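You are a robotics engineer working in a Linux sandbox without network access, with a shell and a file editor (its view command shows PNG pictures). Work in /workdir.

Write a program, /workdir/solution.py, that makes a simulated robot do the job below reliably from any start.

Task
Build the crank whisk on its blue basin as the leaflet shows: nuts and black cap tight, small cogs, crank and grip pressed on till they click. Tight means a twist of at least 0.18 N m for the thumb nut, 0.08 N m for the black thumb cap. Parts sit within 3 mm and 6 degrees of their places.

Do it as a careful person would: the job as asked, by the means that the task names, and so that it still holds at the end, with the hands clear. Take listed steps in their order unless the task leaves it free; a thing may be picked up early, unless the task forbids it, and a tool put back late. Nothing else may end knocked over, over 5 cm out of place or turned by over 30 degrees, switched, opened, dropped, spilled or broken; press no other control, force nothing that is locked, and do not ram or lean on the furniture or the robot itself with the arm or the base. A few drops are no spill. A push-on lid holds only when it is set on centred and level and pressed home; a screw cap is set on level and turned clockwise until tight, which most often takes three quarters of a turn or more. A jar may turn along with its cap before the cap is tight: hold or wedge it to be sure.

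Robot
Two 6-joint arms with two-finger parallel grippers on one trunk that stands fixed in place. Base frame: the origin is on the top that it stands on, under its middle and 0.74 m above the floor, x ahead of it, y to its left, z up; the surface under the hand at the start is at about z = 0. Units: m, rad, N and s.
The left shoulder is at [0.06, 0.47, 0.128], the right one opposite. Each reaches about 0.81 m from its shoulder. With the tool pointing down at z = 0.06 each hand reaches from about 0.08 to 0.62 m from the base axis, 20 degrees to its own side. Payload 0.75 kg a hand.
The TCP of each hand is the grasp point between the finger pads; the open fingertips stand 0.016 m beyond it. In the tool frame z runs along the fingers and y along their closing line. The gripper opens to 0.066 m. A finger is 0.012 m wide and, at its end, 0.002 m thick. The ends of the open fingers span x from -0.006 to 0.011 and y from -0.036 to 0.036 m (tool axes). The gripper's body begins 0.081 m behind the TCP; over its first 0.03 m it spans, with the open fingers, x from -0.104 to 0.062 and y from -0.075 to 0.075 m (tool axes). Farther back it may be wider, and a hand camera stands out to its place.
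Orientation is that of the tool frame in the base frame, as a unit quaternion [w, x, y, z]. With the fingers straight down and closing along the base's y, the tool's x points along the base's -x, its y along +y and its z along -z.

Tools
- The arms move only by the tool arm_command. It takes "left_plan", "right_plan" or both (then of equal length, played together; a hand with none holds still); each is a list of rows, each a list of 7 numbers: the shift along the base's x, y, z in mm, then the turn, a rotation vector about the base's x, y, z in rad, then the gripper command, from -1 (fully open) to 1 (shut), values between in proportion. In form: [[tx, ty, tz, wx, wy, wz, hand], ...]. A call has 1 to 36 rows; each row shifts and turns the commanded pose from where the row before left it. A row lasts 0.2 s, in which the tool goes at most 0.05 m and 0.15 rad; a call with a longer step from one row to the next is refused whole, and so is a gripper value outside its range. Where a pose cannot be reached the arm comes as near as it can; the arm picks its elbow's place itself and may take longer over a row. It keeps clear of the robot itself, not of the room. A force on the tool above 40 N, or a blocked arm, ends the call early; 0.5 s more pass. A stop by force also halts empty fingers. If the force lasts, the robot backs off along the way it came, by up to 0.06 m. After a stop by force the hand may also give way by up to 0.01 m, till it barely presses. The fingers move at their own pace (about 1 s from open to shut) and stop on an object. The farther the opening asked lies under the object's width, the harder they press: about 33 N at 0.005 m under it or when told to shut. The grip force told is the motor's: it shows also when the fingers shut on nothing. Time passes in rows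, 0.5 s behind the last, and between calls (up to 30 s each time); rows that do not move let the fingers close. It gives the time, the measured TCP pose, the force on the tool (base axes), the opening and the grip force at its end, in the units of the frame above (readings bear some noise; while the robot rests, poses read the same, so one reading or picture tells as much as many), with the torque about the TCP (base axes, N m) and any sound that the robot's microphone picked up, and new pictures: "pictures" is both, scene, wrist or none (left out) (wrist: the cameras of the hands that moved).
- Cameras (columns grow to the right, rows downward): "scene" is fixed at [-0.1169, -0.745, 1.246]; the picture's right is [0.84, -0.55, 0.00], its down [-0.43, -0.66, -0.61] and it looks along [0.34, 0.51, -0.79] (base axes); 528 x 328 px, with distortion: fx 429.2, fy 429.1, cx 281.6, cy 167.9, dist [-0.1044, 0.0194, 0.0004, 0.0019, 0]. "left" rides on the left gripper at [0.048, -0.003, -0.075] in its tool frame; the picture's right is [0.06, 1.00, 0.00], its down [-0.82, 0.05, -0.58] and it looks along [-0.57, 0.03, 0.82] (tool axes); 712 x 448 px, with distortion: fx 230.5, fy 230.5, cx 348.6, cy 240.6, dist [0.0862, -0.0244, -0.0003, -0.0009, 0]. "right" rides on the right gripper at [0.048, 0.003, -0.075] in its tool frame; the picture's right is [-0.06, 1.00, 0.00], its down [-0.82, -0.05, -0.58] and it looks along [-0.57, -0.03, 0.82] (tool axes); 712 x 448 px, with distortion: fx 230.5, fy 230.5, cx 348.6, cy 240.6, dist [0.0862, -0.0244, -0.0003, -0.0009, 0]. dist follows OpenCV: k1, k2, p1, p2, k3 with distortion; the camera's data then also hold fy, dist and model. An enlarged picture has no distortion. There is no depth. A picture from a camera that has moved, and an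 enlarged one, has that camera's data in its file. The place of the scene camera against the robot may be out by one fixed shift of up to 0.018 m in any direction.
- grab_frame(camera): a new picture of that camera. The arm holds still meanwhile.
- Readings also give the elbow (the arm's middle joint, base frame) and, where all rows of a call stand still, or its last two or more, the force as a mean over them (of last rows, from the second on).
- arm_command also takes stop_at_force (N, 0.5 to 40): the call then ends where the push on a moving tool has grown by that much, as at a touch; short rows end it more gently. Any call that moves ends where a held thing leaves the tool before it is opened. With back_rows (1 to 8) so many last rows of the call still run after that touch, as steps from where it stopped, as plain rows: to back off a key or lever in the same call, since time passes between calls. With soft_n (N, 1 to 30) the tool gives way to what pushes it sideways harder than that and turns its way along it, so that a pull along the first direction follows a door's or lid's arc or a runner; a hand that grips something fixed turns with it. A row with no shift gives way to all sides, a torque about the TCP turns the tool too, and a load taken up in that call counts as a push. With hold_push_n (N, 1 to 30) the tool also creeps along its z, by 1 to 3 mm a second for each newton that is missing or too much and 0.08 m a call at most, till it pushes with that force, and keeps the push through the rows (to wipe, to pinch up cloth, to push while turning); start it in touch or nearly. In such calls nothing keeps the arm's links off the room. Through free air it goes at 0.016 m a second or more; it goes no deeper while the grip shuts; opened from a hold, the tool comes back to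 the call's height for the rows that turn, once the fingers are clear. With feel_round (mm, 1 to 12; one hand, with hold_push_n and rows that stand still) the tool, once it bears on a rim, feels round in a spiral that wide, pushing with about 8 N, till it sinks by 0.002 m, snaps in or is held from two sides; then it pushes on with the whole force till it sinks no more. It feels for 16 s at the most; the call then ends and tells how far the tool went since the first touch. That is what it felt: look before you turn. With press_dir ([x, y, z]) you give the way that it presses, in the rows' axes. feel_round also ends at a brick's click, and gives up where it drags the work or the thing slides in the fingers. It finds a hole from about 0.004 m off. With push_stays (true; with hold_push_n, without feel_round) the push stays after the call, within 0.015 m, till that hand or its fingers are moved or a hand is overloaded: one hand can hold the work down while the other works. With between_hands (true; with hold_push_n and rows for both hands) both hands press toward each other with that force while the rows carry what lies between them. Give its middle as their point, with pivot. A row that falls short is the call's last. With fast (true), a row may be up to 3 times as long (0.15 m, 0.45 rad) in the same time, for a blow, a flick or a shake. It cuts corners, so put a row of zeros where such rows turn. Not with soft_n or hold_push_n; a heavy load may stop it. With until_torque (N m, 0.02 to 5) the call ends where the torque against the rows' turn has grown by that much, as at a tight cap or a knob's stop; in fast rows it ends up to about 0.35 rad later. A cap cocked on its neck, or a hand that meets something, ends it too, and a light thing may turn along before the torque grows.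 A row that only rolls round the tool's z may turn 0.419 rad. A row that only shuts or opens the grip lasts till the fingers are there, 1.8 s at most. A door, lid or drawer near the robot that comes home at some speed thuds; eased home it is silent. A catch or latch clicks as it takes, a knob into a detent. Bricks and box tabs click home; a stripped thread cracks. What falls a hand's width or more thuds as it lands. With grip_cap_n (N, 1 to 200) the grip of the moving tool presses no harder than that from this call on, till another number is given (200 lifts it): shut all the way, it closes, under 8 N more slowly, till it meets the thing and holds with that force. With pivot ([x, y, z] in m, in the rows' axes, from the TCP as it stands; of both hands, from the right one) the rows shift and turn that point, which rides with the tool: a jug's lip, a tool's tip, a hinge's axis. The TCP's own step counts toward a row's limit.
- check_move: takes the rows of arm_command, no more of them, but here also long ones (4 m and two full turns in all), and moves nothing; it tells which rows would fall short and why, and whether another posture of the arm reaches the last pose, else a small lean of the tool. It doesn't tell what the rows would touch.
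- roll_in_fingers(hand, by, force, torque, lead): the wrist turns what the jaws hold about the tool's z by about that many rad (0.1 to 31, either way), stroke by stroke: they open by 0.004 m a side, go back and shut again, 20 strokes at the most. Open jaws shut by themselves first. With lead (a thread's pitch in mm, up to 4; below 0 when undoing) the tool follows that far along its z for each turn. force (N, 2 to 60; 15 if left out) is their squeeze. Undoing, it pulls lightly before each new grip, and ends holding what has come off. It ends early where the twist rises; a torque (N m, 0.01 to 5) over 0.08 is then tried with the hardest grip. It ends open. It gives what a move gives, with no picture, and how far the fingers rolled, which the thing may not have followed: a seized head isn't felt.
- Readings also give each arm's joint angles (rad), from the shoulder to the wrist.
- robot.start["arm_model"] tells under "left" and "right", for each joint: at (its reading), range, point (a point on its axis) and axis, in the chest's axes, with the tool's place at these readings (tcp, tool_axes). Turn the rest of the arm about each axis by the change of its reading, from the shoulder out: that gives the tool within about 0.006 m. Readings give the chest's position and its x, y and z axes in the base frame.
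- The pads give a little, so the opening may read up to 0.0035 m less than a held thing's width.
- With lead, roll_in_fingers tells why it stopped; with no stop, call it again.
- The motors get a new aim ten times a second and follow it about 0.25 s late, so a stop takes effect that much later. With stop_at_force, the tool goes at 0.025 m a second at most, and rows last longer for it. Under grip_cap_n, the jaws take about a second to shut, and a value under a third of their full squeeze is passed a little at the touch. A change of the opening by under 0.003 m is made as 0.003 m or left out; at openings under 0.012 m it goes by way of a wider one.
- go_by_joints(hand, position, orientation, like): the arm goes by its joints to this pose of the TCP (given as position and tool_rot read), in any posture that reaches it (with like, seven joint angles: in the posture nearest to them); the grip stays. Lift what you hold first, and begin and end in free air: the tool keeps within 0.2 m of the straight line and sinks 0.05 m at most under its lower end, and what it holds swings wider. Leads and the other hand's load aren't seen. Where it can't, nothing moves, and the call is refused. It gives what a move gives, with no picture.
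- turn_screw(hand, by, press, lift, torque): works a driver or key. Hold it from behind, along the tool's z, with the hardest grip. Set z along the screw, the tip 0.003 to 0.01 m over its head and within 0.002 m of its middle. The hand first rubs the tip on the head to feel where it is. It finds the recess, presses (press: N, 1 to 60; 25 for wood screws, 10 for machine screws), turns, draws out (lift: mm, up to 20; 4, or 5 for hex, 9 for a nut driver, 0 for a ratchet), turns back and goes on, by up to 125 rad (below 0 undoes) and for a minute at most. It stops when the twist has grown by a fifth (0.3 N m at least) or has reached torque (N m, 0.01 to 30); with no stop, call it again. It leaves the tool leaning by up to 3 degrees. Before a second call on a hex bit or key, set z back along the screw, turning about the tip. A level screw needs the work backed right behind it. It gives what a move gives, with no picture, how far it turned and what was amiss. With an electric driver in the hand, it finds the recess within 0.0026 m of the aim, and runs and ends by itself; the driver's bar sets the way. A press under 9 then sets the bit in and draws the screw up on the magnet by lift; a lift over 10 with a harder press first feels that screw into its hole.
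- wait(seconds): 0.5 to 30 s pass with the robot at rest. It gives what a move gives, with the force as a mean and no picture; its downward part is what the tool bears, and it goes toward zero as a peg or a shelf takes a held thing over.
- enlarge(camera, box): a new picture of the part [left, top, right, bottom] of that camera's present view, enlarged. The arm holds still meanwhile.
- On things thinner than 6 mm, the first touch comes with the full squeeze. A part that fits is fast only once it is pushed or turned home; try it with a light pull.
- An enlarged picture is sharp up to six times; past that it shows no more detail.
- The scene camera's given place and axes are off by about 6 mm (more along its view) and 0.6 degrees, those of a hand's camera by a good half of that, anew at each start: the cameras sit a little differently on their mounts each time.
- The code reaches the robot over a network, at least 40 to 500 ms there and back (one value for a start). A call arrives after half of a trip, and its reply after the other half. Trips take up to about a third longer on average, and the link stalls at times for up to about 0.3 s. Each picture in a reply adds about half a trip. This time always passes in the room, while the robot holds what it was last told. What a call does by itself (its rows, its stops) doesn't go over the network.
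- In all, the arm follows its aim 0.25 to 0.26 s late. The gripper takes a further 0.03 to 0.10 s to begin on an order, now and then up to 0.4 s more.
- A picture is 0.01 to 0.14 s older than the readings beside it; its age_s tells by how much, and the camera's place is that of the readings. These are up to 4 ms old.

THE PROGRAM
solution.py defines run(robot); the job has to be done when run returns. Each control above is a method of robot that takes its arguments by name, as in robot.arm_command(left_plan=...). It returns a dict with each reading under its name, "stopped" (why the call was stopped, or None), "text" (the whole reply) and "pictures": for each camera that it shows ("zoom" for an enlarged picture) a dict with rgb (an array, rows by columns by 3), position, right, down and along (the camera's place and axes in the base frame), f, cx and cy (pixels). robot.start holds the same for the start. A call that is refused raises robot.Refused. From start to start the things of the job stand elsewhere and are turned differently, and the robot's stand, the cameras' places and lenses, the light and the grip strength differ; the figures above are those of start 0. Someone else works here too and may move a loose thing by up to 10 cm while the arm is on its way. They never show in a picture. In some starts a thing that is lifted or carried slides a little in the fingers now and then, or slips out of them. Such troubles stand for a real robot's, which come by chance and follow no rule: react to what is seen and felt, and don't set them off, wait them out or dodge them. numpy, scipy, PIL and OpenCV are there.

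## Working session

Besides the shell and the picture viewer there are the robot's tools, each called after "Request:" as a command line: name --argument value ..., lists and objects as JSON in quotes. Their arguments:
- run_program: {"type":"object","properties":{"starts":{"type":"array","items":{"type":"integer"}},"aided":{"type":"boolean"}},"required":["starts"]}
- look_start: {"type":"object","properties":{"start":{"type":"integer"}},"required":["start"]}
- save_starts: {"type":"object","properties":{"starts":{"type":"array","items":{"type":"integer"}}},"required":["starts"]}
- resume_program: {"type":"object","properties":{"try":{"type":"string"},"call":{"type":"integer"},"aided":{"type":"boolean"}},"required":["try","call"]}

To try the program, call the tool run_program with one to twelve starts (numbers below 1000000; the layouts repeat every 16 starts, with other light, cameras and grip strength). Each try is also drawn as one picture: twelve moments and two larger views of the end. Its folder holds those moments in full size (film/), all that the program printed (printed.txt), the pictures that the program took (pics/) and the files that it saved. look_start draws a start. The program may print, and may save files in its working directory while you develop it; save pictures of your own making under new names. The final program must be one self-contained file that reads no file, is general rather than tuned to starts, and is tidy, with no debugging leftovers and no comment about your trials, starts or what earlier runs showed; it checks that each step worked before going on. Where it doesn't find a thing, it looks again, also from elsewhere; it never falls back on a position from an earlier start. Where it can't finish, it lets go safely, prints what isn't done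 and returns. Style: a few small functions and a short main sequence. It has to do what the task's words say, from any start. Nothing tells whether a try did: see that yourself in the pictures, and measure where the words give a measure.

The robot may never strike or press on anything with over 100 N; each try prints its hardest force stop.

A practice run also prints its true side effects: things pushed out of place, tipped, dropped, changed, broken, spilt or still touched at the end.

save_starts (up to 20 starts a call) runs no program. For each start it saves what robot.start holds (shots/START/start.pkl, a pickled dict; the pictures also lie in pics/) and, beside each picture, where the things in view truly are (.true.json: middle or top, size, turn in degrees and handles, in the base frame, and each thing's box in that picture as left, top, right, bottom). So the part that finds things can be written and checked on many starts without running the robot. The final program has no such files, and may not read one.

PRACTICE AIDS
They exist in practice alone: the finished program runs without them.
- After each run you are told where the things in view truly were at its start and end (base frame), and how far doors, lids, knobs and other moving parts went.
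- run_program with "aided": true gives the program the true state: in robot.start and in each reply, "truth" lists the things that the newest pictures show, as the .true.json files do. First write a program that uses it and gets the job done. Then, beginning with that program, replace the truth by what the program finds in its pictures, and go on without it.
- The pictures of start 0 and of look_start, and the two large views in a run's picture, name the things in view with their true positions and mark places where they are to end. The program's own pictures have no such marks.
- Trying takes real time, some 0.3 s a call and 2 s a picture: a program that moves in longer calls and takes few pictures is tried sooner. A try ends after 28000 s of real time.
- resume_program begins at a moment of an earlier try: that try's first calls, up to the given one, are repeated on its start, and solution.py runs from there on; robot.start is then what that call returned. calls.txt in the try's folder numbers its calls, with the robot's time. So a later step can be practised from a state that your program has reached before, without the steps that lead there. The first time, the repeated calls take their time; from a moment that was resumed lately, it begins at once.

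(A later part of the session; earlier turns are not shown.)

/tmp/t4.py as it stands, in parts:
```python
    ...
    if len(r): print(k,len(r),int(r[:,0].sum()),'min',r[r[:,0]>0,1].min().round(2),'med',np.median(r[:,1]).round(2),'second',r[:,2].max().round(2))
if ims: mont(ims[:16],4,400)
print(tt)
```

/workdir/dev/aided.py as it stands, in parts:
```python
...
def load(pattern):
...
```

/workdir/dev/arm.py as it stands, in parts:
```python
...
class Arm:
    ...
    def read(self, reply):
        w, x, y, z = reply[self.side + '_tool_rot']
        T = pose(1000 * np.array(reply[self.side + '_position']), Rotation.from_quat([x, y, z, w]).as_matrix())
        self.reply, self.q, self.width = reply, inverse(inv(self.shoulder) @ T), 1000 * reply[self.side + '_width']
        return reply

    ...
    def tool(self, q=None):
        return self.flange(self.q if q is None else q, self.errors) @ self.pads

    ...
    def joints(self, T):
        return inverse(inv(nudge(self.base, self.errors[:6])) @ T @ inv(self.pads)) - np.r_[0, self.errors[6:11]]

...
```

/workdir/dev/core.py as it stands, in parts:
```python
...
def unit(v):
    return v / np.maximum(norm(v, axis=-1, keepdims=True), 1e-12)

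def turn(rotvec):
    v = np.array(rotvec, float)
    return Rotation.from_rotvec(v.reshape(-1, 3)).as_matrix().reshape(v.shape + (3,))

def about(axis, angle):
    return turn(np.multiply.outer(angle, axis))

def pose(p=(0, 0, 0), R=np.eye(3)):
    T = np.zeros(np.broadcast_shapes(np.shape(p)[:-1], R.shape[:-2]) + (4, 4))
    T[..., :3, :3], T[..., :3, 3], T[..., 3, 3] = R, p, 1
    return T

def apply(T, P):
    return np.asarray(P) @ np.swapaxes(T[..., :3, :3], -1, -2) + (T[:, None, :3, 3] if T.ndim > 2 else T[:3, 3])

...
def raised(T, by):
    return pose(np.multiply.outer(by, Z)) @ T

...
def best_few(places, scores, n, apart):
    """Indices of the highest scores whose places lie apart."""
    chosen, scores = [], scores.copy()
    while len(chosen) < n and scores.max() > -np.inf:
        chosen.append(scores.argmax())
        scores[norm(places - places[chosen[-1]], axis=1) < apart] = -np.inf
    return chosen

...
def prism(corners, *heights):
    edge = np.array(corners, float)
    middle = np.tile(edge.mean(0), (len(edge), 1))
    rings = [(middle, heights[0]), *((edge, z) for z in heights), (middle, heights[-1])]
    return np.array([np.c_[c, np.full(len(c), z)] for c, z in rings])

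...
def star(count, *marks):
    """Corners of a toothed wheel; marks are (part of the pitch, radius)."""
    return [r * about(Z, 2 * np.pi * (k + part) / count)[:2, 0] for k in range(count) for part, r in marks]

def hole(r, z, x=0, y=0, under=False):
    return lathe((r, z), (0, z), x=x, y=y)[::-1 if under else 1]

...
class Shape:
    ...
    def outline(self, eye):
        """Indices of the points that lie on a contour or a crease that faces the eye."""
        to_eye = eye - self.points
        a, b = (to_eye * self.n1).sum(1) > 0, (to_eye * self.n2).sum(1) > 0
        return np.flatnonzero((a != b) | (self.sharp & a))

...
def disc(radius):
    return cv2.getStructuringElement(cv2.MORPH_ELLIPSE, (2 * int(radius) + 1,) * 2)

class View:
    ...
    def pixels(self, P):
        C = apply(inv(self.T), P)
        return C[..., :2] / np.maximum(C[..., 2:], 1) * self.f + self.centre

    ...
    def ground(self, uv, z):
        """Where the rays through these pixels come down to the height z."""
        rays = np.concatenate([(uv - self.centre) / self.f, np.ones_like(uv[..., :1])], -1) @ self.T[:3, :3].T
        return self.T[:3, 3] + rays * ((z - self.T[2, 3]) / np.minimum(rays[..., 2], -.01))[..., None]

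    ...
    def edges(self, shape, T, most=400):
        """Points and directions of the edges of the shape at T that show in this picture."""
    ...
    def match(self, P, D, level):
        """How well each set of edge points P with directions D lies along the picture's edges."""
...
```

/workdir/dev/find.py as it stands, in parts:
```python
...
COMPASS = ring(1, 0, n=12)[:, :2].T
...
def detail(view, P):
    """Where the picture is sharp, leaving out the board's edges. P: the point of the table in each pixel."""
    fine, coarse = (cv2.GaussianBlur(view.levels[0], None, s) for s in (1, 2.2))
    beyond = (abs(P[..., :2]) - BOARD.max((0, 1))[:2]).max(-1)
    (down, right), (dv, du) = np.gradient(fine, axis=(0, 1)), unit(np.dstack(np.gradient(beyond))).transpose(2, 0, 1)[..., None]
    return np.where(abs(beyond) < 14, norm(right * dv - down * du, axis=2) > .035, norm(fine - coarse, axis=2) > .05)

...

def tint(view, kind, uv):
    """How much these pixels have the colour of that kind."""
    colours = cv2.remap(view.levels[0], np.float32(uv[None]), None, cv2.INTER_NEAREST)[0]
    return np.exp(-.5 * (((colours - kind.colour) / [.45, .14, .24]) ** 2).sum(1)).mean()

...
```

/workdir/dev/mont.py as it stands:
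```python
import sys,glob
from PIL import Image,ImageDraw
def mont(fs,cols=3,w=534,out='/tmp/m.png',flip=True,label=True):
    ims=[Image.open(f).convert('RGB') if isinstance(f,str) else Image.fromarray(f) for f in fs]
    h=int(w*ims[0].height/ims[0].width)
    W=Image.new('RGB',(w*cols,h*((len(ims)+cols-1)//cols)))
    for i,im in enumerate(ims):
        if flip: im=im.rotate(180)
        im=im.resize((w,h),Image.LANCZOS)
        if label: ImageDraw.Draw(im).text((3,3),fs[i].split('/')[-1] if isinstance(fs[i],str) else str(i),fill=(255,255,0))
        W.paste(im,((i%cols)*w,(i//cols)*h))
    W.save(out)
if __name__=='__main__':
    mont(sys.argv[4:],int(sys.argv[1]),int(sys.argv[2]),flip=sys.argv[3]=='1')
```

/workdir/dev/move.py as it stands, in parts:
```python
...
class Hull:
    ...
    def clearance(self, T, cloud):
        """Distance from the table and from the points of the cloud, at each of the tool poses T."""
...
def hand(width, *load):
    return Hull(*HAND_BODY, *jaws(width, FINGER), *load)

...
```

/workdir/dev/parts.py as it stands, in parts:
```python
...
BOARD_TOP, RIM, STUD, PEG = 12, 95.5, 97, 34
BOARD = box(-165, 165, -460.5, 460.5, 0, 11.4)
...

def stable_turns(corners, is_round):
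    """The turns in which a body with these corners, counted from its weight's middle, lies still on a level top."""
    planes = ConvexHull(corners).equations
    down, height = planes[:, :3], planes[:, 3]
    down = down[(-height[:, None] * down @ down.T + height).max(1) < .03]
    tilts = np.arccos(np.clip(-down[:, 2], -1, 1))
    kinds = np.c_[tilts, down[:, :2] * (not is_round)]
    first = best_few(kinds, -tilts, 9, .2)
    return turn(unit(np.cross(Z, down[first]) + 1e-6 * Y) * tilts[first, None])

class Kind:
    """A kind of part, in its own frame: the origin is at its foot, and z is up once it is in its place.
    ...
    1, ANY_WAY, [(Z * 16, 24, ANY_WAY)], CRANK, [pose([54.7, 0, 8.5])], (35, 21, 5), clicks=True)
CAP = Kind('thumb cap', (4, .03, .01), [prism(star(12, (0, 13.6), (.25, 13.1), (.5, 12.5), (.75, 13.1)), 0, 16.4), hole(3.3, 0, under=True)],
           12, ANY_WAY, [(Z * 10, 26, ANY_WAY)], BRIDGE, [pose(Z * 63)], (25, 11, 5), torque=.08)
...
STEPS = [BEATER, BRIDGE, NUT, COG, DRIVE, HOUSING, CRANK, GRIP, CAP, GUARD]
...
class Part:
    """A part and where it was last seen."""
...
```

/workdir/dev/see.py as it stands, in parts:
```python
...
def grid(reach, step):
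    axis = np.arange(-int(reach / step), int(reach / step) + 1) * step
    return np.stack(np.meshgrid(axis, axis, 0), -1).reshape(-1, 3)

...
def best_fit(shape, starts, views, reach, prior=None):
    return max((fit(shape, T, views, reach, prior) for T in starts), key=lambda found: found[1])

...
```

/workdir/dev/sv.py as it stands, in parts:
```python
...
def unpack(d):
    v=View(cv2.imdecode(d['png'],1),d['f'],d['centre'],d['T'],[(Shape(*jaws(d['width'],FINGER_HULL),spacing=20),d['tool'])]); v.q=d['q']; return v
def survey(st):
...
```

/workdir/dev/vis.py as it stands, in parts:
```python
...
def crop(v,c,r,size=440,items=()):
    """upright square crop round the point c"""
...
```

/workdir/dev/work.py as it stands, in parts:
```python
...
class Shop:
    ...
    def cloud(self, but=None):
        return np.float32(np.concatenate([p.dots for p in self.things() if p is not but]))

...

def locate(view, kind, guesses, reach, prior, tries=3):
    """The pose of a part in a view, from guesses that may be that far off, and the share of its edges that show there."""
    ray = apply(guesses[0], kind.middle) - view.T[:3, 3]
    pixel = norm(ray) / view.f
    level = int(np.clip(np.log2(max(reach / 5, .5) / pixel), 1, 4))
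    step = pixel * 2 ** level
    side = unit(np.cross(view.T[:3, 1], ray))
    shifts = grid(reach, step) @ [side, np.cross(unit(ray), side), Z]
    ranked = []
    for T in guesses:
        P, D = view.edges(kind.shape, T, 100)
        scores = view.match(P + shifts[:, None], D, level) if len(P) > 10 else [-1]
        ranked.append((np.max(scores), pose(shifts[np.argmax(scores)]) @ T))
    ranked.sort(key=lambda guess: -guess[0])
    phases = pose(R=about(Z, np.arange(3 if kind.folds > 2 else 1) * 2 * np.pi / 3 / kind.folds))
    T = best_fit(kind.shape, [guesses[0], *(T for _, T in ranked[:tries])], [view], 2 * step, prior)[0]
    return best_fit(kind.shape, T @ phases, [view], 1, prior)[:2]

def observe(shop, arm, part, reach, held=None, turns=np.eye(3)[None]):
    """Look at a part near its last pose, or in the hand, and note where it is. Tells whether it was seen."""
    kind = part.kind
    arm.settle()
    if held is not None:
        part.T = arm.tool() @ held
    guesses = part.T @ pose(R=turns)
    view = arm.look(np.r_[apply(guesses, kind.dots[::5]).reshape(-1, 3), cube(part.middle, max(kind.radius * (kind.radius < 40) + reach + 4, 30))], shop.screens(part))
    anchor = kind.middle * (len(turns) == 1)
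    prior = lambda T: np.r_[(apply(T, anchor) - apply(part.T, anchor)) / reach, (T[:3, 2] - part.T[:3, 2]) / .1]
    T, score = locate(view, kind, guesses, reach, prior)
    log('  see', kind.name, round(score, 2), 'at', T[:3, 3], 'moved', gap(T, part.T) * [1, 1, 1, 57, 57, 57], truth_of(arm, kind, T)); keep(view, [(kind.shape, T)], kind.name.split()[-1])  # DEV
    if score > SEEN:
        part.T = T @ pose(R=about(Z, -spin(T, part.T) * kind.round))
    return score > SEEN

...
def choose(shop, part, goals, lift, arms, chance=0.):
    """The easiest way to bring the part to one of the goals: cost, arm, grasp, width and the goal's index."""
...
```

View /tmp/m.png

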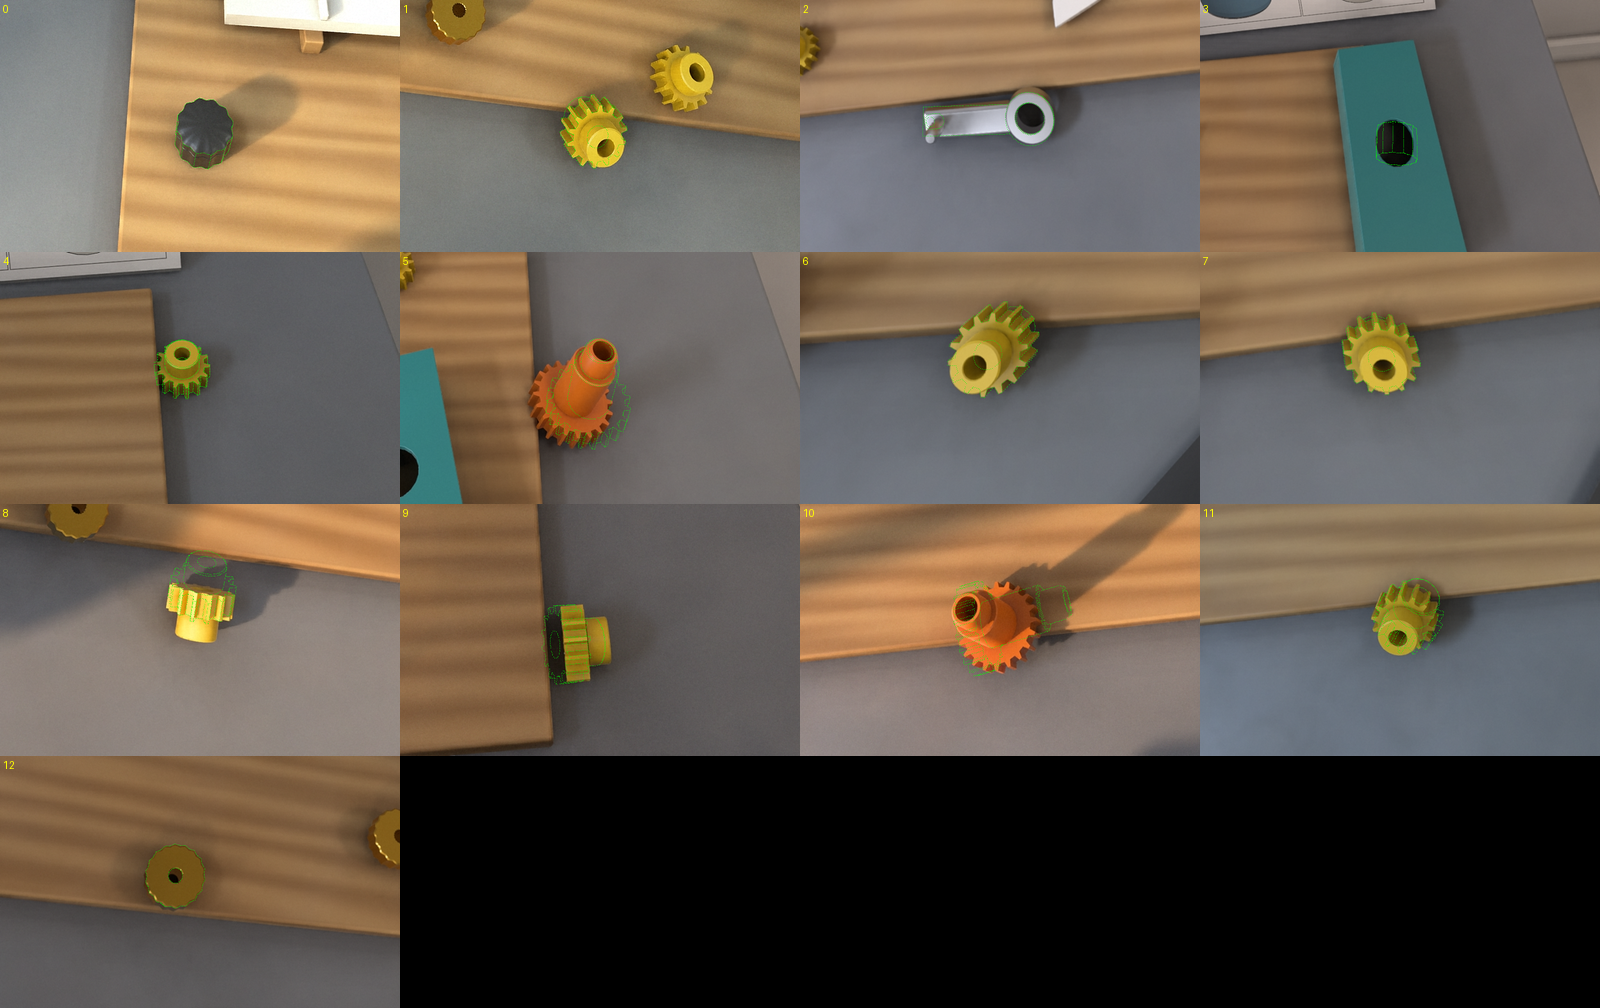

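```bash
cd /workdir && python - <<'EOF'
p='/workdir/dev/parts.py'; s=open(p).read()
s=s.replace(".max(1) < .03]",".max(1) < .3]").replace("best_few(kinds, -tilts, 9, .2)","best_few(kinds, -tilts, 9, .14)")
s=s.replace('''def stable_turns''','''def off_board(P):
    """How far these points lie outside the board's outline."""
    return (abs(P[..., :2]) - BOARD.max((0, 1))[:2]).max(-1)

def over_ground(P):
    """How far these points lie from table and board."""
    return np.minimum(P[..., 2], np.maximum(P[..., 2] - BOARD_TOP, off_board(P)))

def stable_turns''')
open(p,'w').write(s)
p='/workdir/dev/find.py'; s=open(p).read()
s=s.replace("    beyond = (abs(P[..., :2]) - BOARD.max((0, 1))[:2]).max(-1)\n","    beyond = off_board(P)\n")
i=s.index('def tint'); 
s=s[:i]+'''def tint(kind, colours):
    """How much these colours are that of the kind."""
    return np.exp(-.5 * (((colours - kind.colour) / [.55, .14, .26]) ** 2).sum(-1))

def merit(view, part, mask):
    """How much of the edges in the mask the part explains, and how right its colour is."""
    strength = (np.array(np.gradient(view.levels[0], axis=(0, 1))) ** 2).sum((0, 3))
    weight, own = mask * strength ** 2 / (strength ** 2 + .05 ** 4), np.zeros_like(mask)
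    own[tuple(np.int32(view.pixels(view.edges(part.kind.shape, part.T, 2000)[0])).T[::-1])] = 1
    faces = np.float32(view.pixels(apply(part.T, part.kind.shape.faces.mean(1))))
    colours = cv2.remap(view.levels[0], faces[None], None, cv2.INTER_NEAREST)
    return (weight * cv2.dilate(own, disc(3))).sum() / (weight.sum() + 1e-6) + tint(part.kind, colours).mean() / 3

def supports(outline):
    """The levels and slopes on which a part with this outline may lie."""
    beyond = off_board(outline)
    if beyond.min() > 8 or beyond.max() < -8:
        return [(BOARD_TOP * (beyond.max() < 0), 0 * X)]
    middle = outline.mean(0)
    outward = np.sign(middle) * np.eye(3)[(abs(middle) - BOARD.max((0, 1)))[:2].argmax()]
    return [(BOARD_TOP, 0 * X), *((0, slope * np.cross(Z, outward)) for slope in (0, .2, .4, .6, .8))]

def guesses(view, kind, uv, posture, level, slope):
    """The poses, turned about the upright, that fill the outline uv best, and by how much (mm) the best one misses it."""
    R = turn(slope) @ about(Z, np.radians(np.arange(0, 360, 8))) @ posture
    dots = (kind.dots - kind.middle) @ np.swapaxes(R, 1, 2)
    centre, height = (uv.min(0) + uv.max(0)) / 2, level - dots[..., 2].min(1)
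    seen = view.pixels(view.ground(centre, height)[:, None] + dots)
    shift = centre - (seen.min(1) + seen.max(1)) / 2
    middles = view.ground(centre + shift, height)
    misfit = abs(((seen + shift[:, None]) @ COMPASS).max(1) - (uv @ COMPASS).max(0)).mean(1)
    best = np.argsort(misfit)[:3 if kind.round and abs(posture[2, 2]) > .99 and kind.radius < 40 else 12]
    return misfit.min() * norm(middles[0] - view.T[:3, 3]) / view.f, pose(middles - R @ kind.middle, R)[best]

def resting(kind, guess, play):
    """The prior of a part that lies on the ground, tilted like the guess."""
    def prior(T):
        up, was = ([norm(A[2, :2]), A[2, 2]] if kind.round else A[2, :3] for A in (T, guess))
        return np.r_[over_ground(apply(T, kind.dots)).min() / 3, np.subtract(up, was) / play]
    return prior

def identify(view, outline):
    """The part that best explains a spot, and how well it does."""
    mask = cv2.fillConvexPoly(np.zeros(view.rgb.shape[:2], np.uint8), np.int32(view.pixels(outline)), 1)
    found, grounds = [(0, None)], supports(outline)
    for kind in STEPS:
        own = cv2.morphologyEx(mask * (tint(kind, view.levels[0]) > .2), cv2.MORPH_OPEN, disc(1))
        if own.sum() <= .08 * mask.sum():
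            continue
        uv = cv2.convexHull(cv2.findNonZero(own if norm(kind.colour[1:]) > .5 else mask))[:, 0] * 1.
        ways = [guesses(view, kind, uv, posture, *ground) for posture in kind.postures for ground in grounds]
        for misfit, poses in ways:
            if misfit < min(5 + kind.radius / 3, 3 + kind.radius / 12 + min(way[0] for way in ways)):
                T, score = locate(view, kind, poses, 4 + 1.5 * misfit, resting(kind, poses[0], .1 if len(grounds) > 1 else .02), 2)
                found.append((score + merit(view, Part(kind, T), mask) + T[2, 2] / 12, Part(kind, T)))
                found[-1][1].info = (round(score, 2), round(float(found[-1][0]), 2), round(misfit, 1), round(np.degrees(np.arccos(np.clip(T[2, 2], -1, 1)))))  # DEV
    identify.all = found  # DEV
    return max(found, key=lambda option: option[0])
'''
open(p,'w').write(s)
EOF
dev/py -c "
from find import *
for k in STEPS: print(k.name, np.degrees(np.arccos(k.postures[:,2,2].clip(-1,1))).round(), end='; ')"; (dev/py /tmp/t4.py 16 17 18 19 20 21 22 23 > /tmp/a.txt; cp /tmp/m.png /tmp/ma.png) & dev/py /tmp/t4.py 24 25 26 43 28 29 30 31 > /tmp/b.txt; wait; cat /tmp/a.txt /tmp/b.txt
```

```text
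beater [  0. 107. 180.]; bridge [  0.  90.  90.  90.  90. 113. 113. 150. 150.]; thumb nut [  0.  37.  90. 180.]; small cog [  0.  90. 121. 135. 180.]; drive cog [  0. 108. 180.]; housing [  0.  90.  90.  90.  90. 180.]; crank [  0.  90.  90.  90.  90.  90. 104. 104. 104.]; grip [  0.  85. 168.]; thumb cap [  0.  90. 180.]; guard [  0.  83.  90.  90. 135. 142. 180.]; 
Still running in the background as job /tmp/bash_jobs.1000/8f4c172cd242 (pid 6455).
```

```bash
cd /workdir && kill -- -$(cat /tmp/bash_jobs.1000/8f4c172cd242/pid); python - <<'EOF'
p='/workdir/dev/parts.py'; s=open(p).read()
s=s.replace(".max(1) < .3]",".max(1) < .03]").replace("best_few(kinds, -tilts, 9, .14)","best_few(kinds, -tilts, 9, .2)")
open(p,'w').write(s)
p='/workdir/dev/work.py'; s=open(p).read()
i=s.index('def locate'); j=s.index('def observe(')
s=s[:i]+'''def shifted(view, kind, guesses, reach):
    """The guesses at a part's pose, each shifted within reach to where it matches the view best: (match, pose), best first."""
    ray = apply(guesses[0], kind.middle) - view.T[:3, 3]
    pixel = norm(ray) / view.f
    level = int(np.clip(np.log2(max(reach / 5, .5) / pixel), 1, 4))
    side = unit(np.cross(view.T[:3, 1], ray))
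    shifts = grid(reach, pixel * 2 ** level) @ [side, np.cross(unit(ray), side), Z]
    ranked = []
    for T in guesses:
        P, D = view.edges(kind.shape, T, 100)
        scores = view.match(P + shifts[:, None], D, level) if len(P) > 10 else [-1]
        ranked.append((np.max(scores), pose(shifts[np.argmax(scores)]) @ T))
    return sorted(ranked, key=lambda guess: -guess[0])

def refine(view, kind, starts, reach, prior):
    """The best fit of a part from these starts, with its teeth or wires in step, and the share of its edges that show."""
    phases = pose(R=about(Z, np.arange(3 if kind.folds > 2 else 1) * 2 * np.pi / 3 / kind.folds))
    T = best_fit(kind.shape, starts, [view], max(reach / 3.5, 1), prior)[0]
    return best_fit(kind.shape, T @ phases, [view], 1, prior)[:2]

'''+s[j:]
s=s.replace("    T, score = locate(view, kind, guesses, reach, prior)\n","    T, score = refine(view, kind, [guesses[0], *(T for _, T in shifted(view, kind, guesses, reach)[:3])], reach, prior)\n")
open(p,'w').write(s)
p='/workdir/dev/find.py'; s=open(p).read()
i=s.index('def identify'); 
s=s[:i]+'''def identify(view, outline):
    """The part that best explains a spot, and how well it does."""
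    mask = cv2.fillConvexPoly(np.zeros(view.rgb.shape[:2], np.uint8), np.int32(view.pixels(outline)), 1)
    ways, found, grounds = [], [(0, None)], supports(outline)
    for kind in STEPS:
        own = cv2.morphologyEx(mask * (tint(kind, view.levels[0]) > .2), cv2.MORPH_OPEN, disc(1))
        if own.sum() > .1 * mask.sum():
            uv = cv2.convexHull(cv2.findNonZero(own if norm(kind.colour[1:]) > .5 else mask))[:, 0] * 1.
            ways += [(*guesses(view, kind, uv, posture, *ground), kind) for posture in kind.postures for ground in grounds]
    for kind in {way[2] for way in ways}:
        least = min(way[0] for way in ways if way[2] is kind or norm(way[2].colour[1:]) < .5 > norm(kind.colour[1:]))
        best = [(shifted(view, kind, poses, 4 + 1.5 * least)[:2], poses[0]) for misfit, poses, k in ways
                if k is kind and misfit < 1.5 * least + 3]
        for starts, guess in sorted(best, key=lambda way: -way[0][0][0] - (way[1][2, 2] > .99))[:6]:
            prior = resting(kind, guess, .02 if guess[2, 2] > .99 else .1)
            T, score = refine(view, kind, [T for _, T in starts], 4 + 1.5 * least, prior)
            found.append((score + merit(view, Part(kind, T), mask) + T[2, 2] / 12, Part(kind, T)))
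            found[-1][1].info = (round(score, 2), round(float(found[-1][0]), 2), round(least, 1), round(np.degrees(np.arccos(np.clip(T[2, 2], -1, 1)))))  # DEV
    identify.all = found  # DEV
    return max(found, key=lambda option: option[0])
'''
open(p,'w').write(s)
EOF
time timeout 500 dev/py -m cProfile -s tottime /tmp/t4.py 30 | head -32 | cut -c1-170
```

```text
beater 3 3 min 1.71 med 1.76 second 0.95
guard 1 1 min 1.93 med 1.93 second 1.32
drive 1 1 min 1.65 med 1.65 second 0.82
housing 1 1 min 1.4 med 1.4 second 1.12
cog 2 2 min 1.54 med 1.59 second 1.2
nut 3 3 min 1.46 med 1.49 second 1.14
crank 1 1 min 1.66 med 1.66 second 0.98
cap 2 2 min 1.55 med 1.63 second 1.49
grip 1 1 min 1.23 med 1.23 second 0.75
40.2
         7662614 function calls (7639903 primitive calls) in 41.221 seconds

   Ordered by: internal time

   ncalls  tottime  percall  cumtime  percall filename:lineno(function)
   202870   10.787    0.000   10.787    0.000 {method 'reduce' of 'numpy.ufunc' objects}
    27827    4.952    0.000    8.418    0.000 core.py:156(pixels)
    76502    3.308    0.000    3.464    0.000 core.py:32(apply)
    13702    1.755    0.000    3.448    0.000 core.py:118(hides)
    14539    1.555    0.000    1.555    0.000 {remap}
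      550    1.460    0.003   19.987    0.036 work.py:35(shifted)
     4737    1.289    0.000   12.460    0.003 core.py:189(match)
      851    1.216    0.001    9.227    0.011 core.py:219(fit)
      342    1.070    0.003    1.878    0.005 find.py:44(tint)
     6851    0.915    0.000    8.947    0.001 core.py:176(edges)
    14833    0.696    0.000    3.232    0.000 core.py:17(unit)
     1306    0.681    0.001    4.035    0.003 find.py:66(guesses)
    71602    0.621    0.000    3.431    0.000 _linalg.py:2623(norm)
    23775    0.589    0.000    1.504    0.000 numeric.py:1556(cross)
     1922    0.555    0.000    2.564    0.001 core.py:200(profile)
     6851    0.554    0.000    1.822    0.000 core.py:131(outline)
      224    0.519    0.002    0.528    0.002 _function_base_impl.py:994(gradient)
real	0m41.482s
user	0m40.660s
sys	0m0.454s
```

```bash
cd /workdir && sed -i "s#if ims: mont(ims\[:16\],4,400)#if ims: mont(ims[:16],4,400,out='/tmp/m%s.png'%sys.argv[1])#" /tmp/t4.py; dev/py /tmp/t4.py 16 17 18 19 20 21 22 23 > /tmp/a.txt & dev/py /tmp/t4.py 24 25 26 43 28 29 31 > /tmp/b.txt; wait; cat /tmp/a.txt /tmp/b.txt
```

```text
17 4 cap 0 BAD [-13.   2.  -6.] 1 [('b cap', 0.75, 1.54, 2.2, 1.0), ('b cap', 0.68, 1.33, 2.2, 179.0)]
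20 8 housing 15 BAD [  4.  -0. -13.] 24 [('b cap', 0.3, 0.89, 0.4, 24.0), ('b cap', 0.3, 0.88, 0.4, 21.0)]
21 2 cap 85 OK [-0. -1.  1.] 85 [('b cap', 0.58, 1.24, 1.6, 85.0), ('b cap', 0.58, 1.24, 1.6, 85.0)]
beater 17 17 min 1.6 med 1.76 second 1.37
guard 13 13 min 1.56 med 1.85 second 1.62
drive 12 12 min 1.69 med 1.81 second 0.99
housing 10 9 min 1.56 med 1.65 second 1.33
cog 24 24 min 1.76 med 1.85 second 1.45
nut 20 20 min 1.38 med 1.77 second 1.48
crank 10 10 min 1.6 med 1.72 second 1.46
cap 9 8 min 1.09 med 1.56 second 1.54
grip 11 11 min 1.2 med 1.42 second 0.94
32.6
beater 13 13 min 1.65 med 1.75 second 1.35
guard 10 10 min 1.77 med 1.87 second 1.49
drive 10 10 min 1.57 med 1.83 second 0.88
housing 5 5 min 1.47 med 1.71 second 1.36
cog 18 18 min 1.7 med 1.85 second 1.51
nut 20 20 min 1.28 med 1.81 second 1.54
crank 7 7 min 1.59 med 1.75 second 1.42
cap 11 11 min 1.37 med 1.53 second 1.49
grip 8 8 min 1.13 med 1.38 second 1.02
17.5
```

```bash
cd /workdir && cat > /tmp/t2.py <<'EOF'
from sv import *
shop,data,things=survey(43)
print([(k.name,t['size']) for k,c,t in things])
ims=[]
for st in (21,17,24):
    shop,data,things=survey(st)
    for d in data:
        if d['tag']=='zoom' and 'cap' in d['t']['name']:
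            v=unpack(d); c=[c for k,c,t in things if k is CAP][0]; u=np.int32(v.pixels(c)); im=v.rgb[max(0,u[1]-90):u[1]+90,max(0,u[0]-90):u[0]+90]; ims.append(np.uint8(np.clip(im*2.2,0,255)))
mont(ims[:6],6,260)
EOF
dev/py /tmp/t2.py
```

```text
[('bridge', [0.224, 0.056, 0.074]), ('beater', [0.056, 0.056, 0.112]), ('beater', [0.056, 0.056, 0.112]), ('guard', [0.147, 0.05, 0.029]), ('guard', [0.147, 0.05, 0.029]), ('drive cog', [0.038, 0.038, 0.052]), ('housing', [0.116, 0.056, 0.028]), ('small cog', [0.026, 0.026, 0.02]), ('thumb nut', [0.028, 0.028, 0.016]), ('small cog', [0.026, 0.026, 0.02]), ('thumb nut', [0.028, 0.028, 0.016]), ('crank', [0.078, 0.028, 0.03]), ('thumb cap', [0.027, 0.027, 0.018]), ('grip', [0.027, 0.027, 0.036])]
```

View /tmp/m.png

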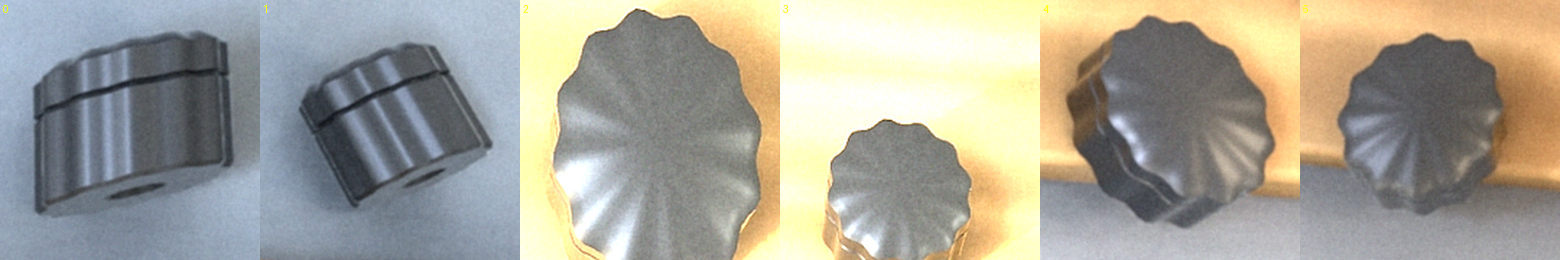

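```bash
cd /workdir && python - <<'EOF'
p='/workdir/dev/parts.py'; s=open(p).read()
s=s.replace("[prism(star(12, (0, 13.6), (.25, 13.1), (.5, 12.5), (.75, 13.1)), 0, 16.4), hole(3.3, 0, under=True)]","[\n    *(prism(star(12, (0, 13.6), (.25, 13.1), (.5, 12.5), (.75, 13.1)), *z) for z in ((0, 12), (12.6, 16.6))), hole(3.3, 0, under=True)]")
open(p,'w').write(s)
EOF
tail -12 runs/028_start0/log.txt | cut -c1-260; ls runs/028_start0/k | tail -3; ls runs/028_start0/film; tail -8 runs/028_start0/calls.txt | cut -c1-200
```

```text
  width 10.8 33.1 held0 [  4.46 -51.8   28.13]
  see guard 0.7 at [-200.14 -130.29   38.66] moved [ 0.72 -0.87 -0.57  0.33 -1.25 -0.27] | err [-1.27  0.4   0.36] tilt 2.3/1 yaw -83.0
   [k214]
  held [  3.67 -51.2   28.91] [-0.21 -0.01 -0.98] width 10.8
  travel [ 55.52   2.68 162.56] spare -7.609 top 259.112
  travel [ 55.52   2.68 162.56] spare 1.533 top 201.282
    >> 1359.6 stopped in row 2 (left hand): the force on the tool passed its limit at 51 N (the readings are from after the stop); the commanded pose is now the measured one
  travel [ 55.52   2.68 162.56] spare 1.496 top 201.67
    relax [ -0.89 -19.54 -13.97   2.25   5.71   0.38] 
  see guard 0.32 at [  4.95  -1.87 128.94] moved [ 1.57 -0.41 -3.27 -0.94 -3.8  -0.5 ] | err [-0.3   0.18 -1.01] tilt 3.7/24 yaw -89.0
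   [k215]
FAILED the guard has slipped
0213_guard.jpg
0214_guard.jpg
0215_guard.jpg
00_0s.png
01_52s.png
02_88s.png
03_140s.png
04_196s.png
05_318s.png
06_456s.png
07_679s.png
08_795s.png
09_980s.png
10_1144s.png
11_1364s.png
998 1356.9 s arm_command
999 1358.6 s arm_command
1000 1359.6 s arm_command
1001 1360.5 s go_by_joints
1002 1361.5 s arm_command
1003 1362.3 s arm_command
1004 1363.4 s wait
1005 1363.5 s enlarge
```

```bash
cd /workdir && ls runs/028_start0/ runs/028_start0/pics | tail -12 | tr '\n' ' '; python dev/mont.py 3 530 0 runs/028_start0/film/11_1364s.png runs/028_start0/k/0214_guard.jpg runs/028_start0/k/0215_guard.jpg; grep -n -A3 "MOUNT guard" runs/028_start0/log.txt | cut -c1-200; grep -n -B1 -A8 "held \[  3.67" runs/028_start0/log.txt | head -3 | cut -c1-100; tail -16 runs/028_start0/calls.txt | head -8 | tr '\n' ';'
```

```text
963_zoom.json 963_zoom.png 971_zoom.json 971_zoom.png 973_zoom.json 973_zoom.png 983_zoom.json 983_zoom.png 985_zoom.json 985_zoom.png 999_zoom.json 999_zoom.png 886:MOUNT guard 18.109 left [ 0.   -0.26 -0.97] [-0.89  0.7   0.85 -0.15  1.38  0.7 ]
887-  travel [-153.36 -117.56   84.62] spare 2.04 top 222.9
888-  see guard 0.77 at [-200.81 -130.02   11.7 ] moved [-0.03  1.22  0.29 -2.86  0.51 -0.03] | err [-1.78  1.28 -0.39] tilt 1.6/0 yaw -83.0
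889-   [k212]
895-   [k214]
896:  held [  3.67 -51.2   28.91] [-0.21 -0.01 -0.98] width 10.8
897-  travel [ 55.52   2.68 162.56] spare -7.609 top 259.112
990 1348.0 s arm_command;991 1349.0 s arm_command;992 1349.8 s arm_command;993 1350.7 s arm_command;994 1351.8 s arm_command;995 1352.8 s arm_command;996 1353.9 s wait;997 1354.0 s enlarge;
```

View /tmp/m.png

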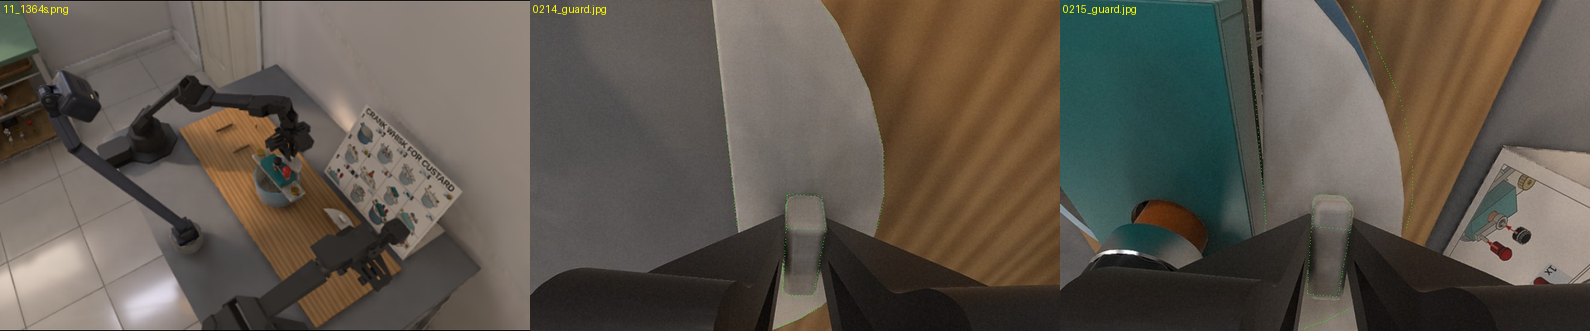

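```bash
cd /workdir && python - <<'EOF'
from PIL import Image
import glob
a=Image.open('runs/028_start0/film/11_1364s.png'); print(a.size); W,H=a.size
b=Image.open('runs/028_start0/film.png'); print(b.size)
w=Image.new('RGB',(1400,520))
w.paste(a.crop((int(W*.42),int(H*.3),int(W*.66),int(H*.68))).resize((520,520),Image.LANCZOS),(0,0))
w.paste(b.crop((0,b.size[1]*55//100,b.size[0],b.size[1])).resize((880,int(880*b.size[1]*.45/b.size[0]))),(520,0))
w.save('/tmp/m.png')
EOF
grep -n "see crank\|see grip" runs/028_start0/log.txt | tail -5 | cut -c1-200
```

```text
(640, 400)
(1280, 1000)
722:  see grip 0.77 at [-10.64 -50.53 197.28] moved [-0.25 -0.04  0.14  0.07  0.22 -4.07] | err [0.18 1.03 0.93] tilt 1.4/1 yaw -113.0
727:  see crank 0.68 at [  1.66  -0.43 158.79] moved [ 0.17  0.72 -0.77 -0.22 -0.39  0.06] | err [0.03 0.38 1.41] tilt 0.8/0 yaw -103.0
736:  see grip 0.77 at [ -9.52 -53.37 170.32] moved [ 0.17  0.11 -0.08  0.06 -0.11 -1.53] | err [0.24 0.99 0.97] tilt 1.4/1 yaw -112.0
747:  see crank 0.65 at [  2.33  -0.81 158.99] moved [-0.45 -1.93  0.01  1.61 -0.34  9.09] | err [0.51 1.01 0.89] tilt 2.3/1 yaw -94.0
749:  see grip 0.85 at [ -2.31 -55.91 167.14] moved [-0.96 -0.23  1.74 -0.75  0.8  -1.  ] | err [-0.32  0.64  0.79] tilt 1.4/1 yaw -113.0
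```

View /tmp/m.png

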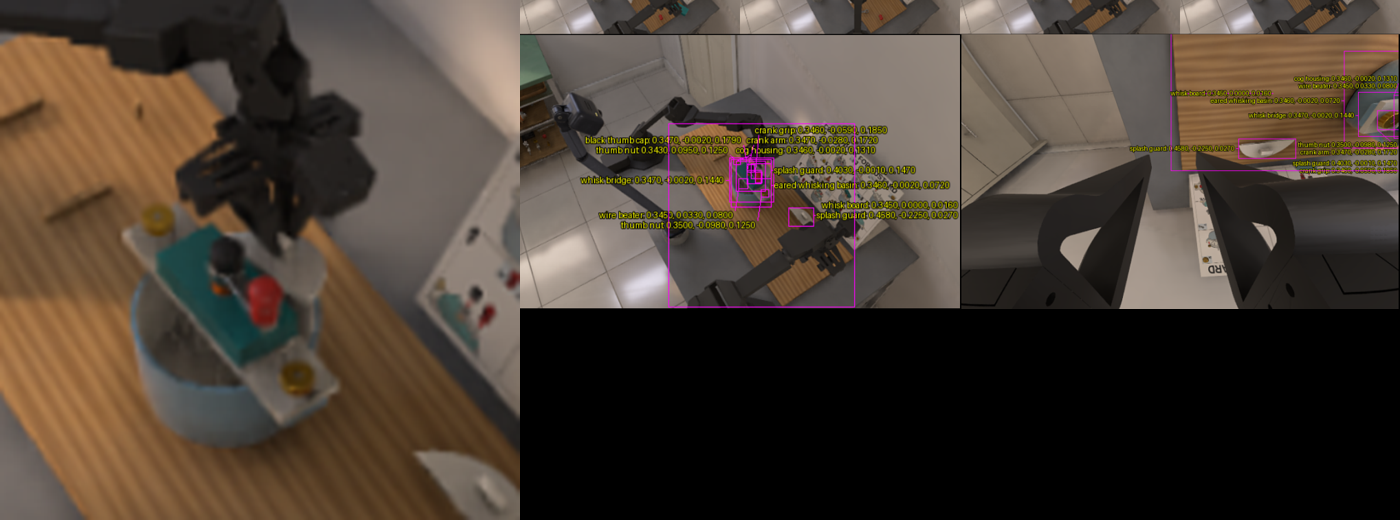

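```bash
cd /workdir && cat > /tmp/t2.py <<'EOF'
from sv import *
shop=load('/workdir/runs/028_start0/ck/1337*.pkl'); arm=shop.arms[0]
part=min((p for p in shop.parts if p.kind is GUARD),key=lambda p:p.T[0,3])
cost,arm,G,width,k=choose(shop,part,shop.basin.T@GUARD.seats[0][None],32,shop.arms)
held=inv(G); arm.q=arm.joints(raised(part.T@G,30)); T=raised(shop.basin.T@GUARD.seats[0],32)@G
hull=hand(11,apply(held,GUARD.dots)); cloud=shop.cloud(part)
for height in (262,312,362):
    up, down = (arm.joints(raised(A, np.linspace(0, max(0, height - A[2, 3]), 6))) for A in (arm.tool(), T))
    path = np.clip(np.r_[up[1:-1], np.linspace(up[-1], down[-1], 20), down[-2::-1]], *LIMITS)
    P=arm.tool(path); print(height); print(np.c_[P[:,:3,3],hull.clearance(P,cloud),path][[3,10,14,17,20,23,24,25,26,27,28]].round(2) if height==262 else hull.clearance(P,cloud).min())
EOF
dev/py /tmp/t2.py; grep -A3 "^99[89] \|^1000 " runs/028_start0/calls.txt | head -0; ls runs/028_start0
```

```text
262
[[-157.81  -94.88  201.15   25.     -1.36    0.81    0.42    0.03    1.71    0.14]
 [ -92.78  -58.05  231.35   25.     -1.21    0.75    0.42   -0.03    1.77    0.3 ]
 [ -49.47  -38.1   233.8    13.53   -1.11    0.75    0.42   -0.07    1.78    0.4 ]
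 [ -18.3   -20.8   235.8     0.02   -1.04    0.74    0.42   -0.1     1.79    0.48]
 [  11.61   -1.6   237.95    0.12   -0.97    0.74    0.42   -0.13    1.79    0.56]
 [  40.16   19.43  240.24   10.93   -0.89    0.74    0.42   -0.15    1.8     0.63]
 [  45.12   13.31  226.38    6.98   -0.89    0.76    0.42   -0.15    1.77    0.64]
 [  49.99    7.3   211.88   10.2    -0.89    0.79    0.42   -0.15    1.74    0.64]
 [  55.69    0.38  204.5    15.98   -0.89    0.8     0.43   -0.15    1.7     0.65]
 [  55.69    0.38  185.33    6.36   -0.89    0.74    0.6    -0.15    1.58    0.67]
 [  55.69    0.38  166.16    2.12   -0.89    0.72    0.71   -0.15    1.5     0.68]]
312
2.120176315307617
362
2.120176315307617
calls.txt
ck
film
film.png
k
log.txt
pics
printed.txt
solution.py
```

```bash
cd /workdir && awk '/MOUNT bridge/,0' runs/028_start27/log.txt | grep -E "lower|see bridge|held|aim" | sed -n '8,38p' | cut -c1-175; for s in 0 4; do echo; awk '/MOUNT bridge/,/CK done bridge/' runs/028_start$s/log.txt | grep -E "lower" | cut -c1-120; done
```

```text
  held [11.91  0.55 48.6 ] [-0.25 -0.   -0.97] width 9.2
  see bridge 0.67 at [  1.98   0.43 144.17] moved [-0.02 -0.    0.01 -0.04 -0.02 -0.03] | err [-1.11  0.52  1.17] tilt 0.2/0 yaw -89.0
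  held [11.91  0.54 48.59] [-0.25 -0.   -0.97] width 9.2
    aim 1 0.629 above 4.414
  lower 0 [-0.34  0.59 32.91 -0.52  0.31 -0.07] lead [  4. -53.   7.  -1. -12.   4.]
  lower 0 [ 0.55  1.58 31.21 -0.62  0.38 -0.1 ] lead [ 0. -9. -4.  2. -4. -0.]
  lower 0 [ 0.8   1.36 26.96 -0.34  0.63 -0.06] lead [ -1. -10.  -5.   3.  -2.  -0.]
  lower 0 [ 0.67  1.09 24.   -0.12  0.76 -0.16] lead [-0. -8. -5.  4. -1. -2.]
  lower 0 [ 0.73  1.2  21.24  0.09  0.9  -0.17] lead [-1. -5. -7.  4.  1. -2.]
  lower 0 [ 0.66  1.09 12.47  0.24  0.95 -0.19] lead [-0. -8. -4.  3. -2. -3.]
  lower 0 [ 2.04 -1.91  8.81 -0.5   0.59 -0.12] lead [ 0. -7.  6.  4.  1. -2.]
  lower 0 [ 2.31 -2.53  8.69 -1.15  0.17 -0.09] lead [ 1.  5. 10.  4. -1. -1.]
  lower 1 [ 1.42 -2.19  8.41 -1.12  0.3   0.31] lead [ 2.  6.  7.  5. 14.  1.]
  lower 2 [ 0.46 -1.6   8.76 -0.72  0.16 -0.41] lead [ 4.  5. 10.  2. 17. -4.]
  lower 2 [ 0.46 -1.95  8.54 -0.77  0.06 -0.4 ] lead [ 5. 13.  8.  1. 20. -3.]
  lower 3 [-1.   -1.14  8.4  -0.56  0.47 -0.18] lead [ 5. 12. 10.  3. 20. -6.]
  lower 4 [-1.04 -0.96  7.92 -0.48  0.43  0.09] lead [ 6. 12.  9.  6. 22. -4.]
  lower 5 [-1.66 -0.08  7.7   0.01  0.27 -0.14] lead [ 9. 10. 12.  5. 16. -3.]
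  see bridge 0.61 at [ -4.43   1.91 138.51] moved [-0.46  1.42  1.16  3.27  1.49 -0.52] | err [-0.88  0.34  0.39] tilt 4.7/5 yaw -90.0
  held [13.06  0.84 47.12] [-0.31 -0.01 -0.95] width 9.2
  see bridge 0.7 at [ -1.78   0.05 141.66] moved [-0.14 -0.07 -0.27  0.02  0.42 -1.94] | err [-0.61 -0.07  0.66] tilt 0.3/0 yaw -89.0
  held [13.16  0.69 47.37] [-0.32 -0.   -0.95] width 9.2
    aim 1 0.642 above 4.732
  lower 0 [ 0.49  0.38 33.23 -0.34 -0.3  -0.06] lead [ -2. -49.  -2.   2.  -7.  -6.]
  lower 0 [-0.05 -0.41 31.62 -0.45 -0.25  0.02] lead [-1. -8. -7.  3. -0. -4.]
  lower 0 [ 0.05 -0.3  27.96 -0.14 -0.13  0.08] lead [-1. -6. -9.  1.  2. -2.]
  lower 0 [-0.13 -0.3  25.4   0.16 -0.04  0.1 ] lead [ 0. -4. -8. -0.  0. -1.]
  lower 0 [-0.13 -0.3  25.3   0.16 -0.04  0.1 ] lead [ 0.  3. -9. -0.  1. -1.]
  lower 1 [ 0.02 -0.39 25.22  0.28 -0.1   0.02] lead [ 1.  1. -6. -0.  3.  0.]
  lower 1 [ 0.02 -0.39 25.22  0.28 -0.1   0.02] lead [ 1.  8. -6. -0.  3.  0.]
  lower 2 [-0.08 -0.39 25.13  0.39  0.11 -0.1 ] lead [-0.  5. -1. -0. -1. -3.]

  lower 0 [ 0.34  0.83 33.13 -0.27 -0.16 -0.01] lead [  4. -53.   5.  -9.  -8.   9.]
  lower 0 [-1.56  0.93 29.85 -0.36  0.27 -0.42] lead [  3.  -8. -11.  -0.   2.   1.]
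  lower 0 [-1.83  1.92 26.56  0.01  0.45 -0.42] lead [  2.  -3. -17.  -1.   4.   1.]
  lower 0 [-1.39  1.38 22.87  0.23  0.6  -0.37] lead [  2.  -4. -16.  -1.   5.   1.]
  lower 0 [-1.37  1.86 17.2   0.94  1.09 -0.48] lead [  1. -11.  -8.   1.  -3.  -2.]
  lower 0 [-0.55  0.32 10.89  0.63  1.02 -0.5 ] lead [  0. -47.   0.   3.  -8.  -3.]
  lower 0 [ 0.04 -0.12  5.49  0.65  0.87 -0.38] lead [  1. -48.  13.  -0. -17.  -0.]
  lower 0 [ 0.17 -0.19  1.87  0.29  0.69 -0.39] lead [  0. -40.   6.   1. -10.  -1.]
  lower 0 [ 0.3  -0.03  1.16  0.13  0.65 -0.39] lead [-1.  4. -2.  2. -3. -3.]

  lower 0 [ 0.    0.26 33.09 -0.37 -0.68  0.12] lead [ -0. -47. -10.  -1.   2.  -3.]
  lower 0 [-0.12  0.14 30.81 -0.16 -0.54  0.13] lead [ -0. -11. -10.  -0.   1.  -3.]
  lower 0 [-0.24  0.11 27.62  0.05 -0.39  0.14] lead [ -0.  -7. -13.  -0.   4.  -2.]
  lower 0 [ 0.02  0.04 26.82  0.2  -0.35  0.14] lead [-0. -4. -9. -1.  1. -2.]
  lower 0 [ 0.59 -0.32 25.72  0.36 -0.31  0.14] lead [-0. -2. -2. -2. -2. -3.]
  lower 0 [ 0.75 -0.62 25.75  0.26 -0.26  0.13] lead [-1.  5. -2.  0. -2. -3.]
  lower 1 [ 0.61 -0.71 25.67  0.15 -0.2   0.12] lead [-2.  6. -4.  1.  8. -2.]
  lower 0 [-0.84  1.08 12.89  1.7   0.61 -0.34] lead [ -1. -15.  -7.   2.   5.  -7.]
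  lower 0 [-0.78  1.64  6.83  1.89  0.54  0.12] lead [  0. -50.   2.  -3.  -9.   2.]
  lower 0 [-0.55  1.5   0.7   1.84  0.45  0.22] lead [  1. -48.   2.  -4.  -9.   5.]
  lower 0 [-0.55  1.24  0.7   1.53  0.36  0.24] lead [ 0. -2. -7. -3.  1.  5.]
  lower 0 [-0.55  1.24  0.7   1.53  0.36  0.24] lead [ 0.  5. -7. -3.  1.  5.]
```

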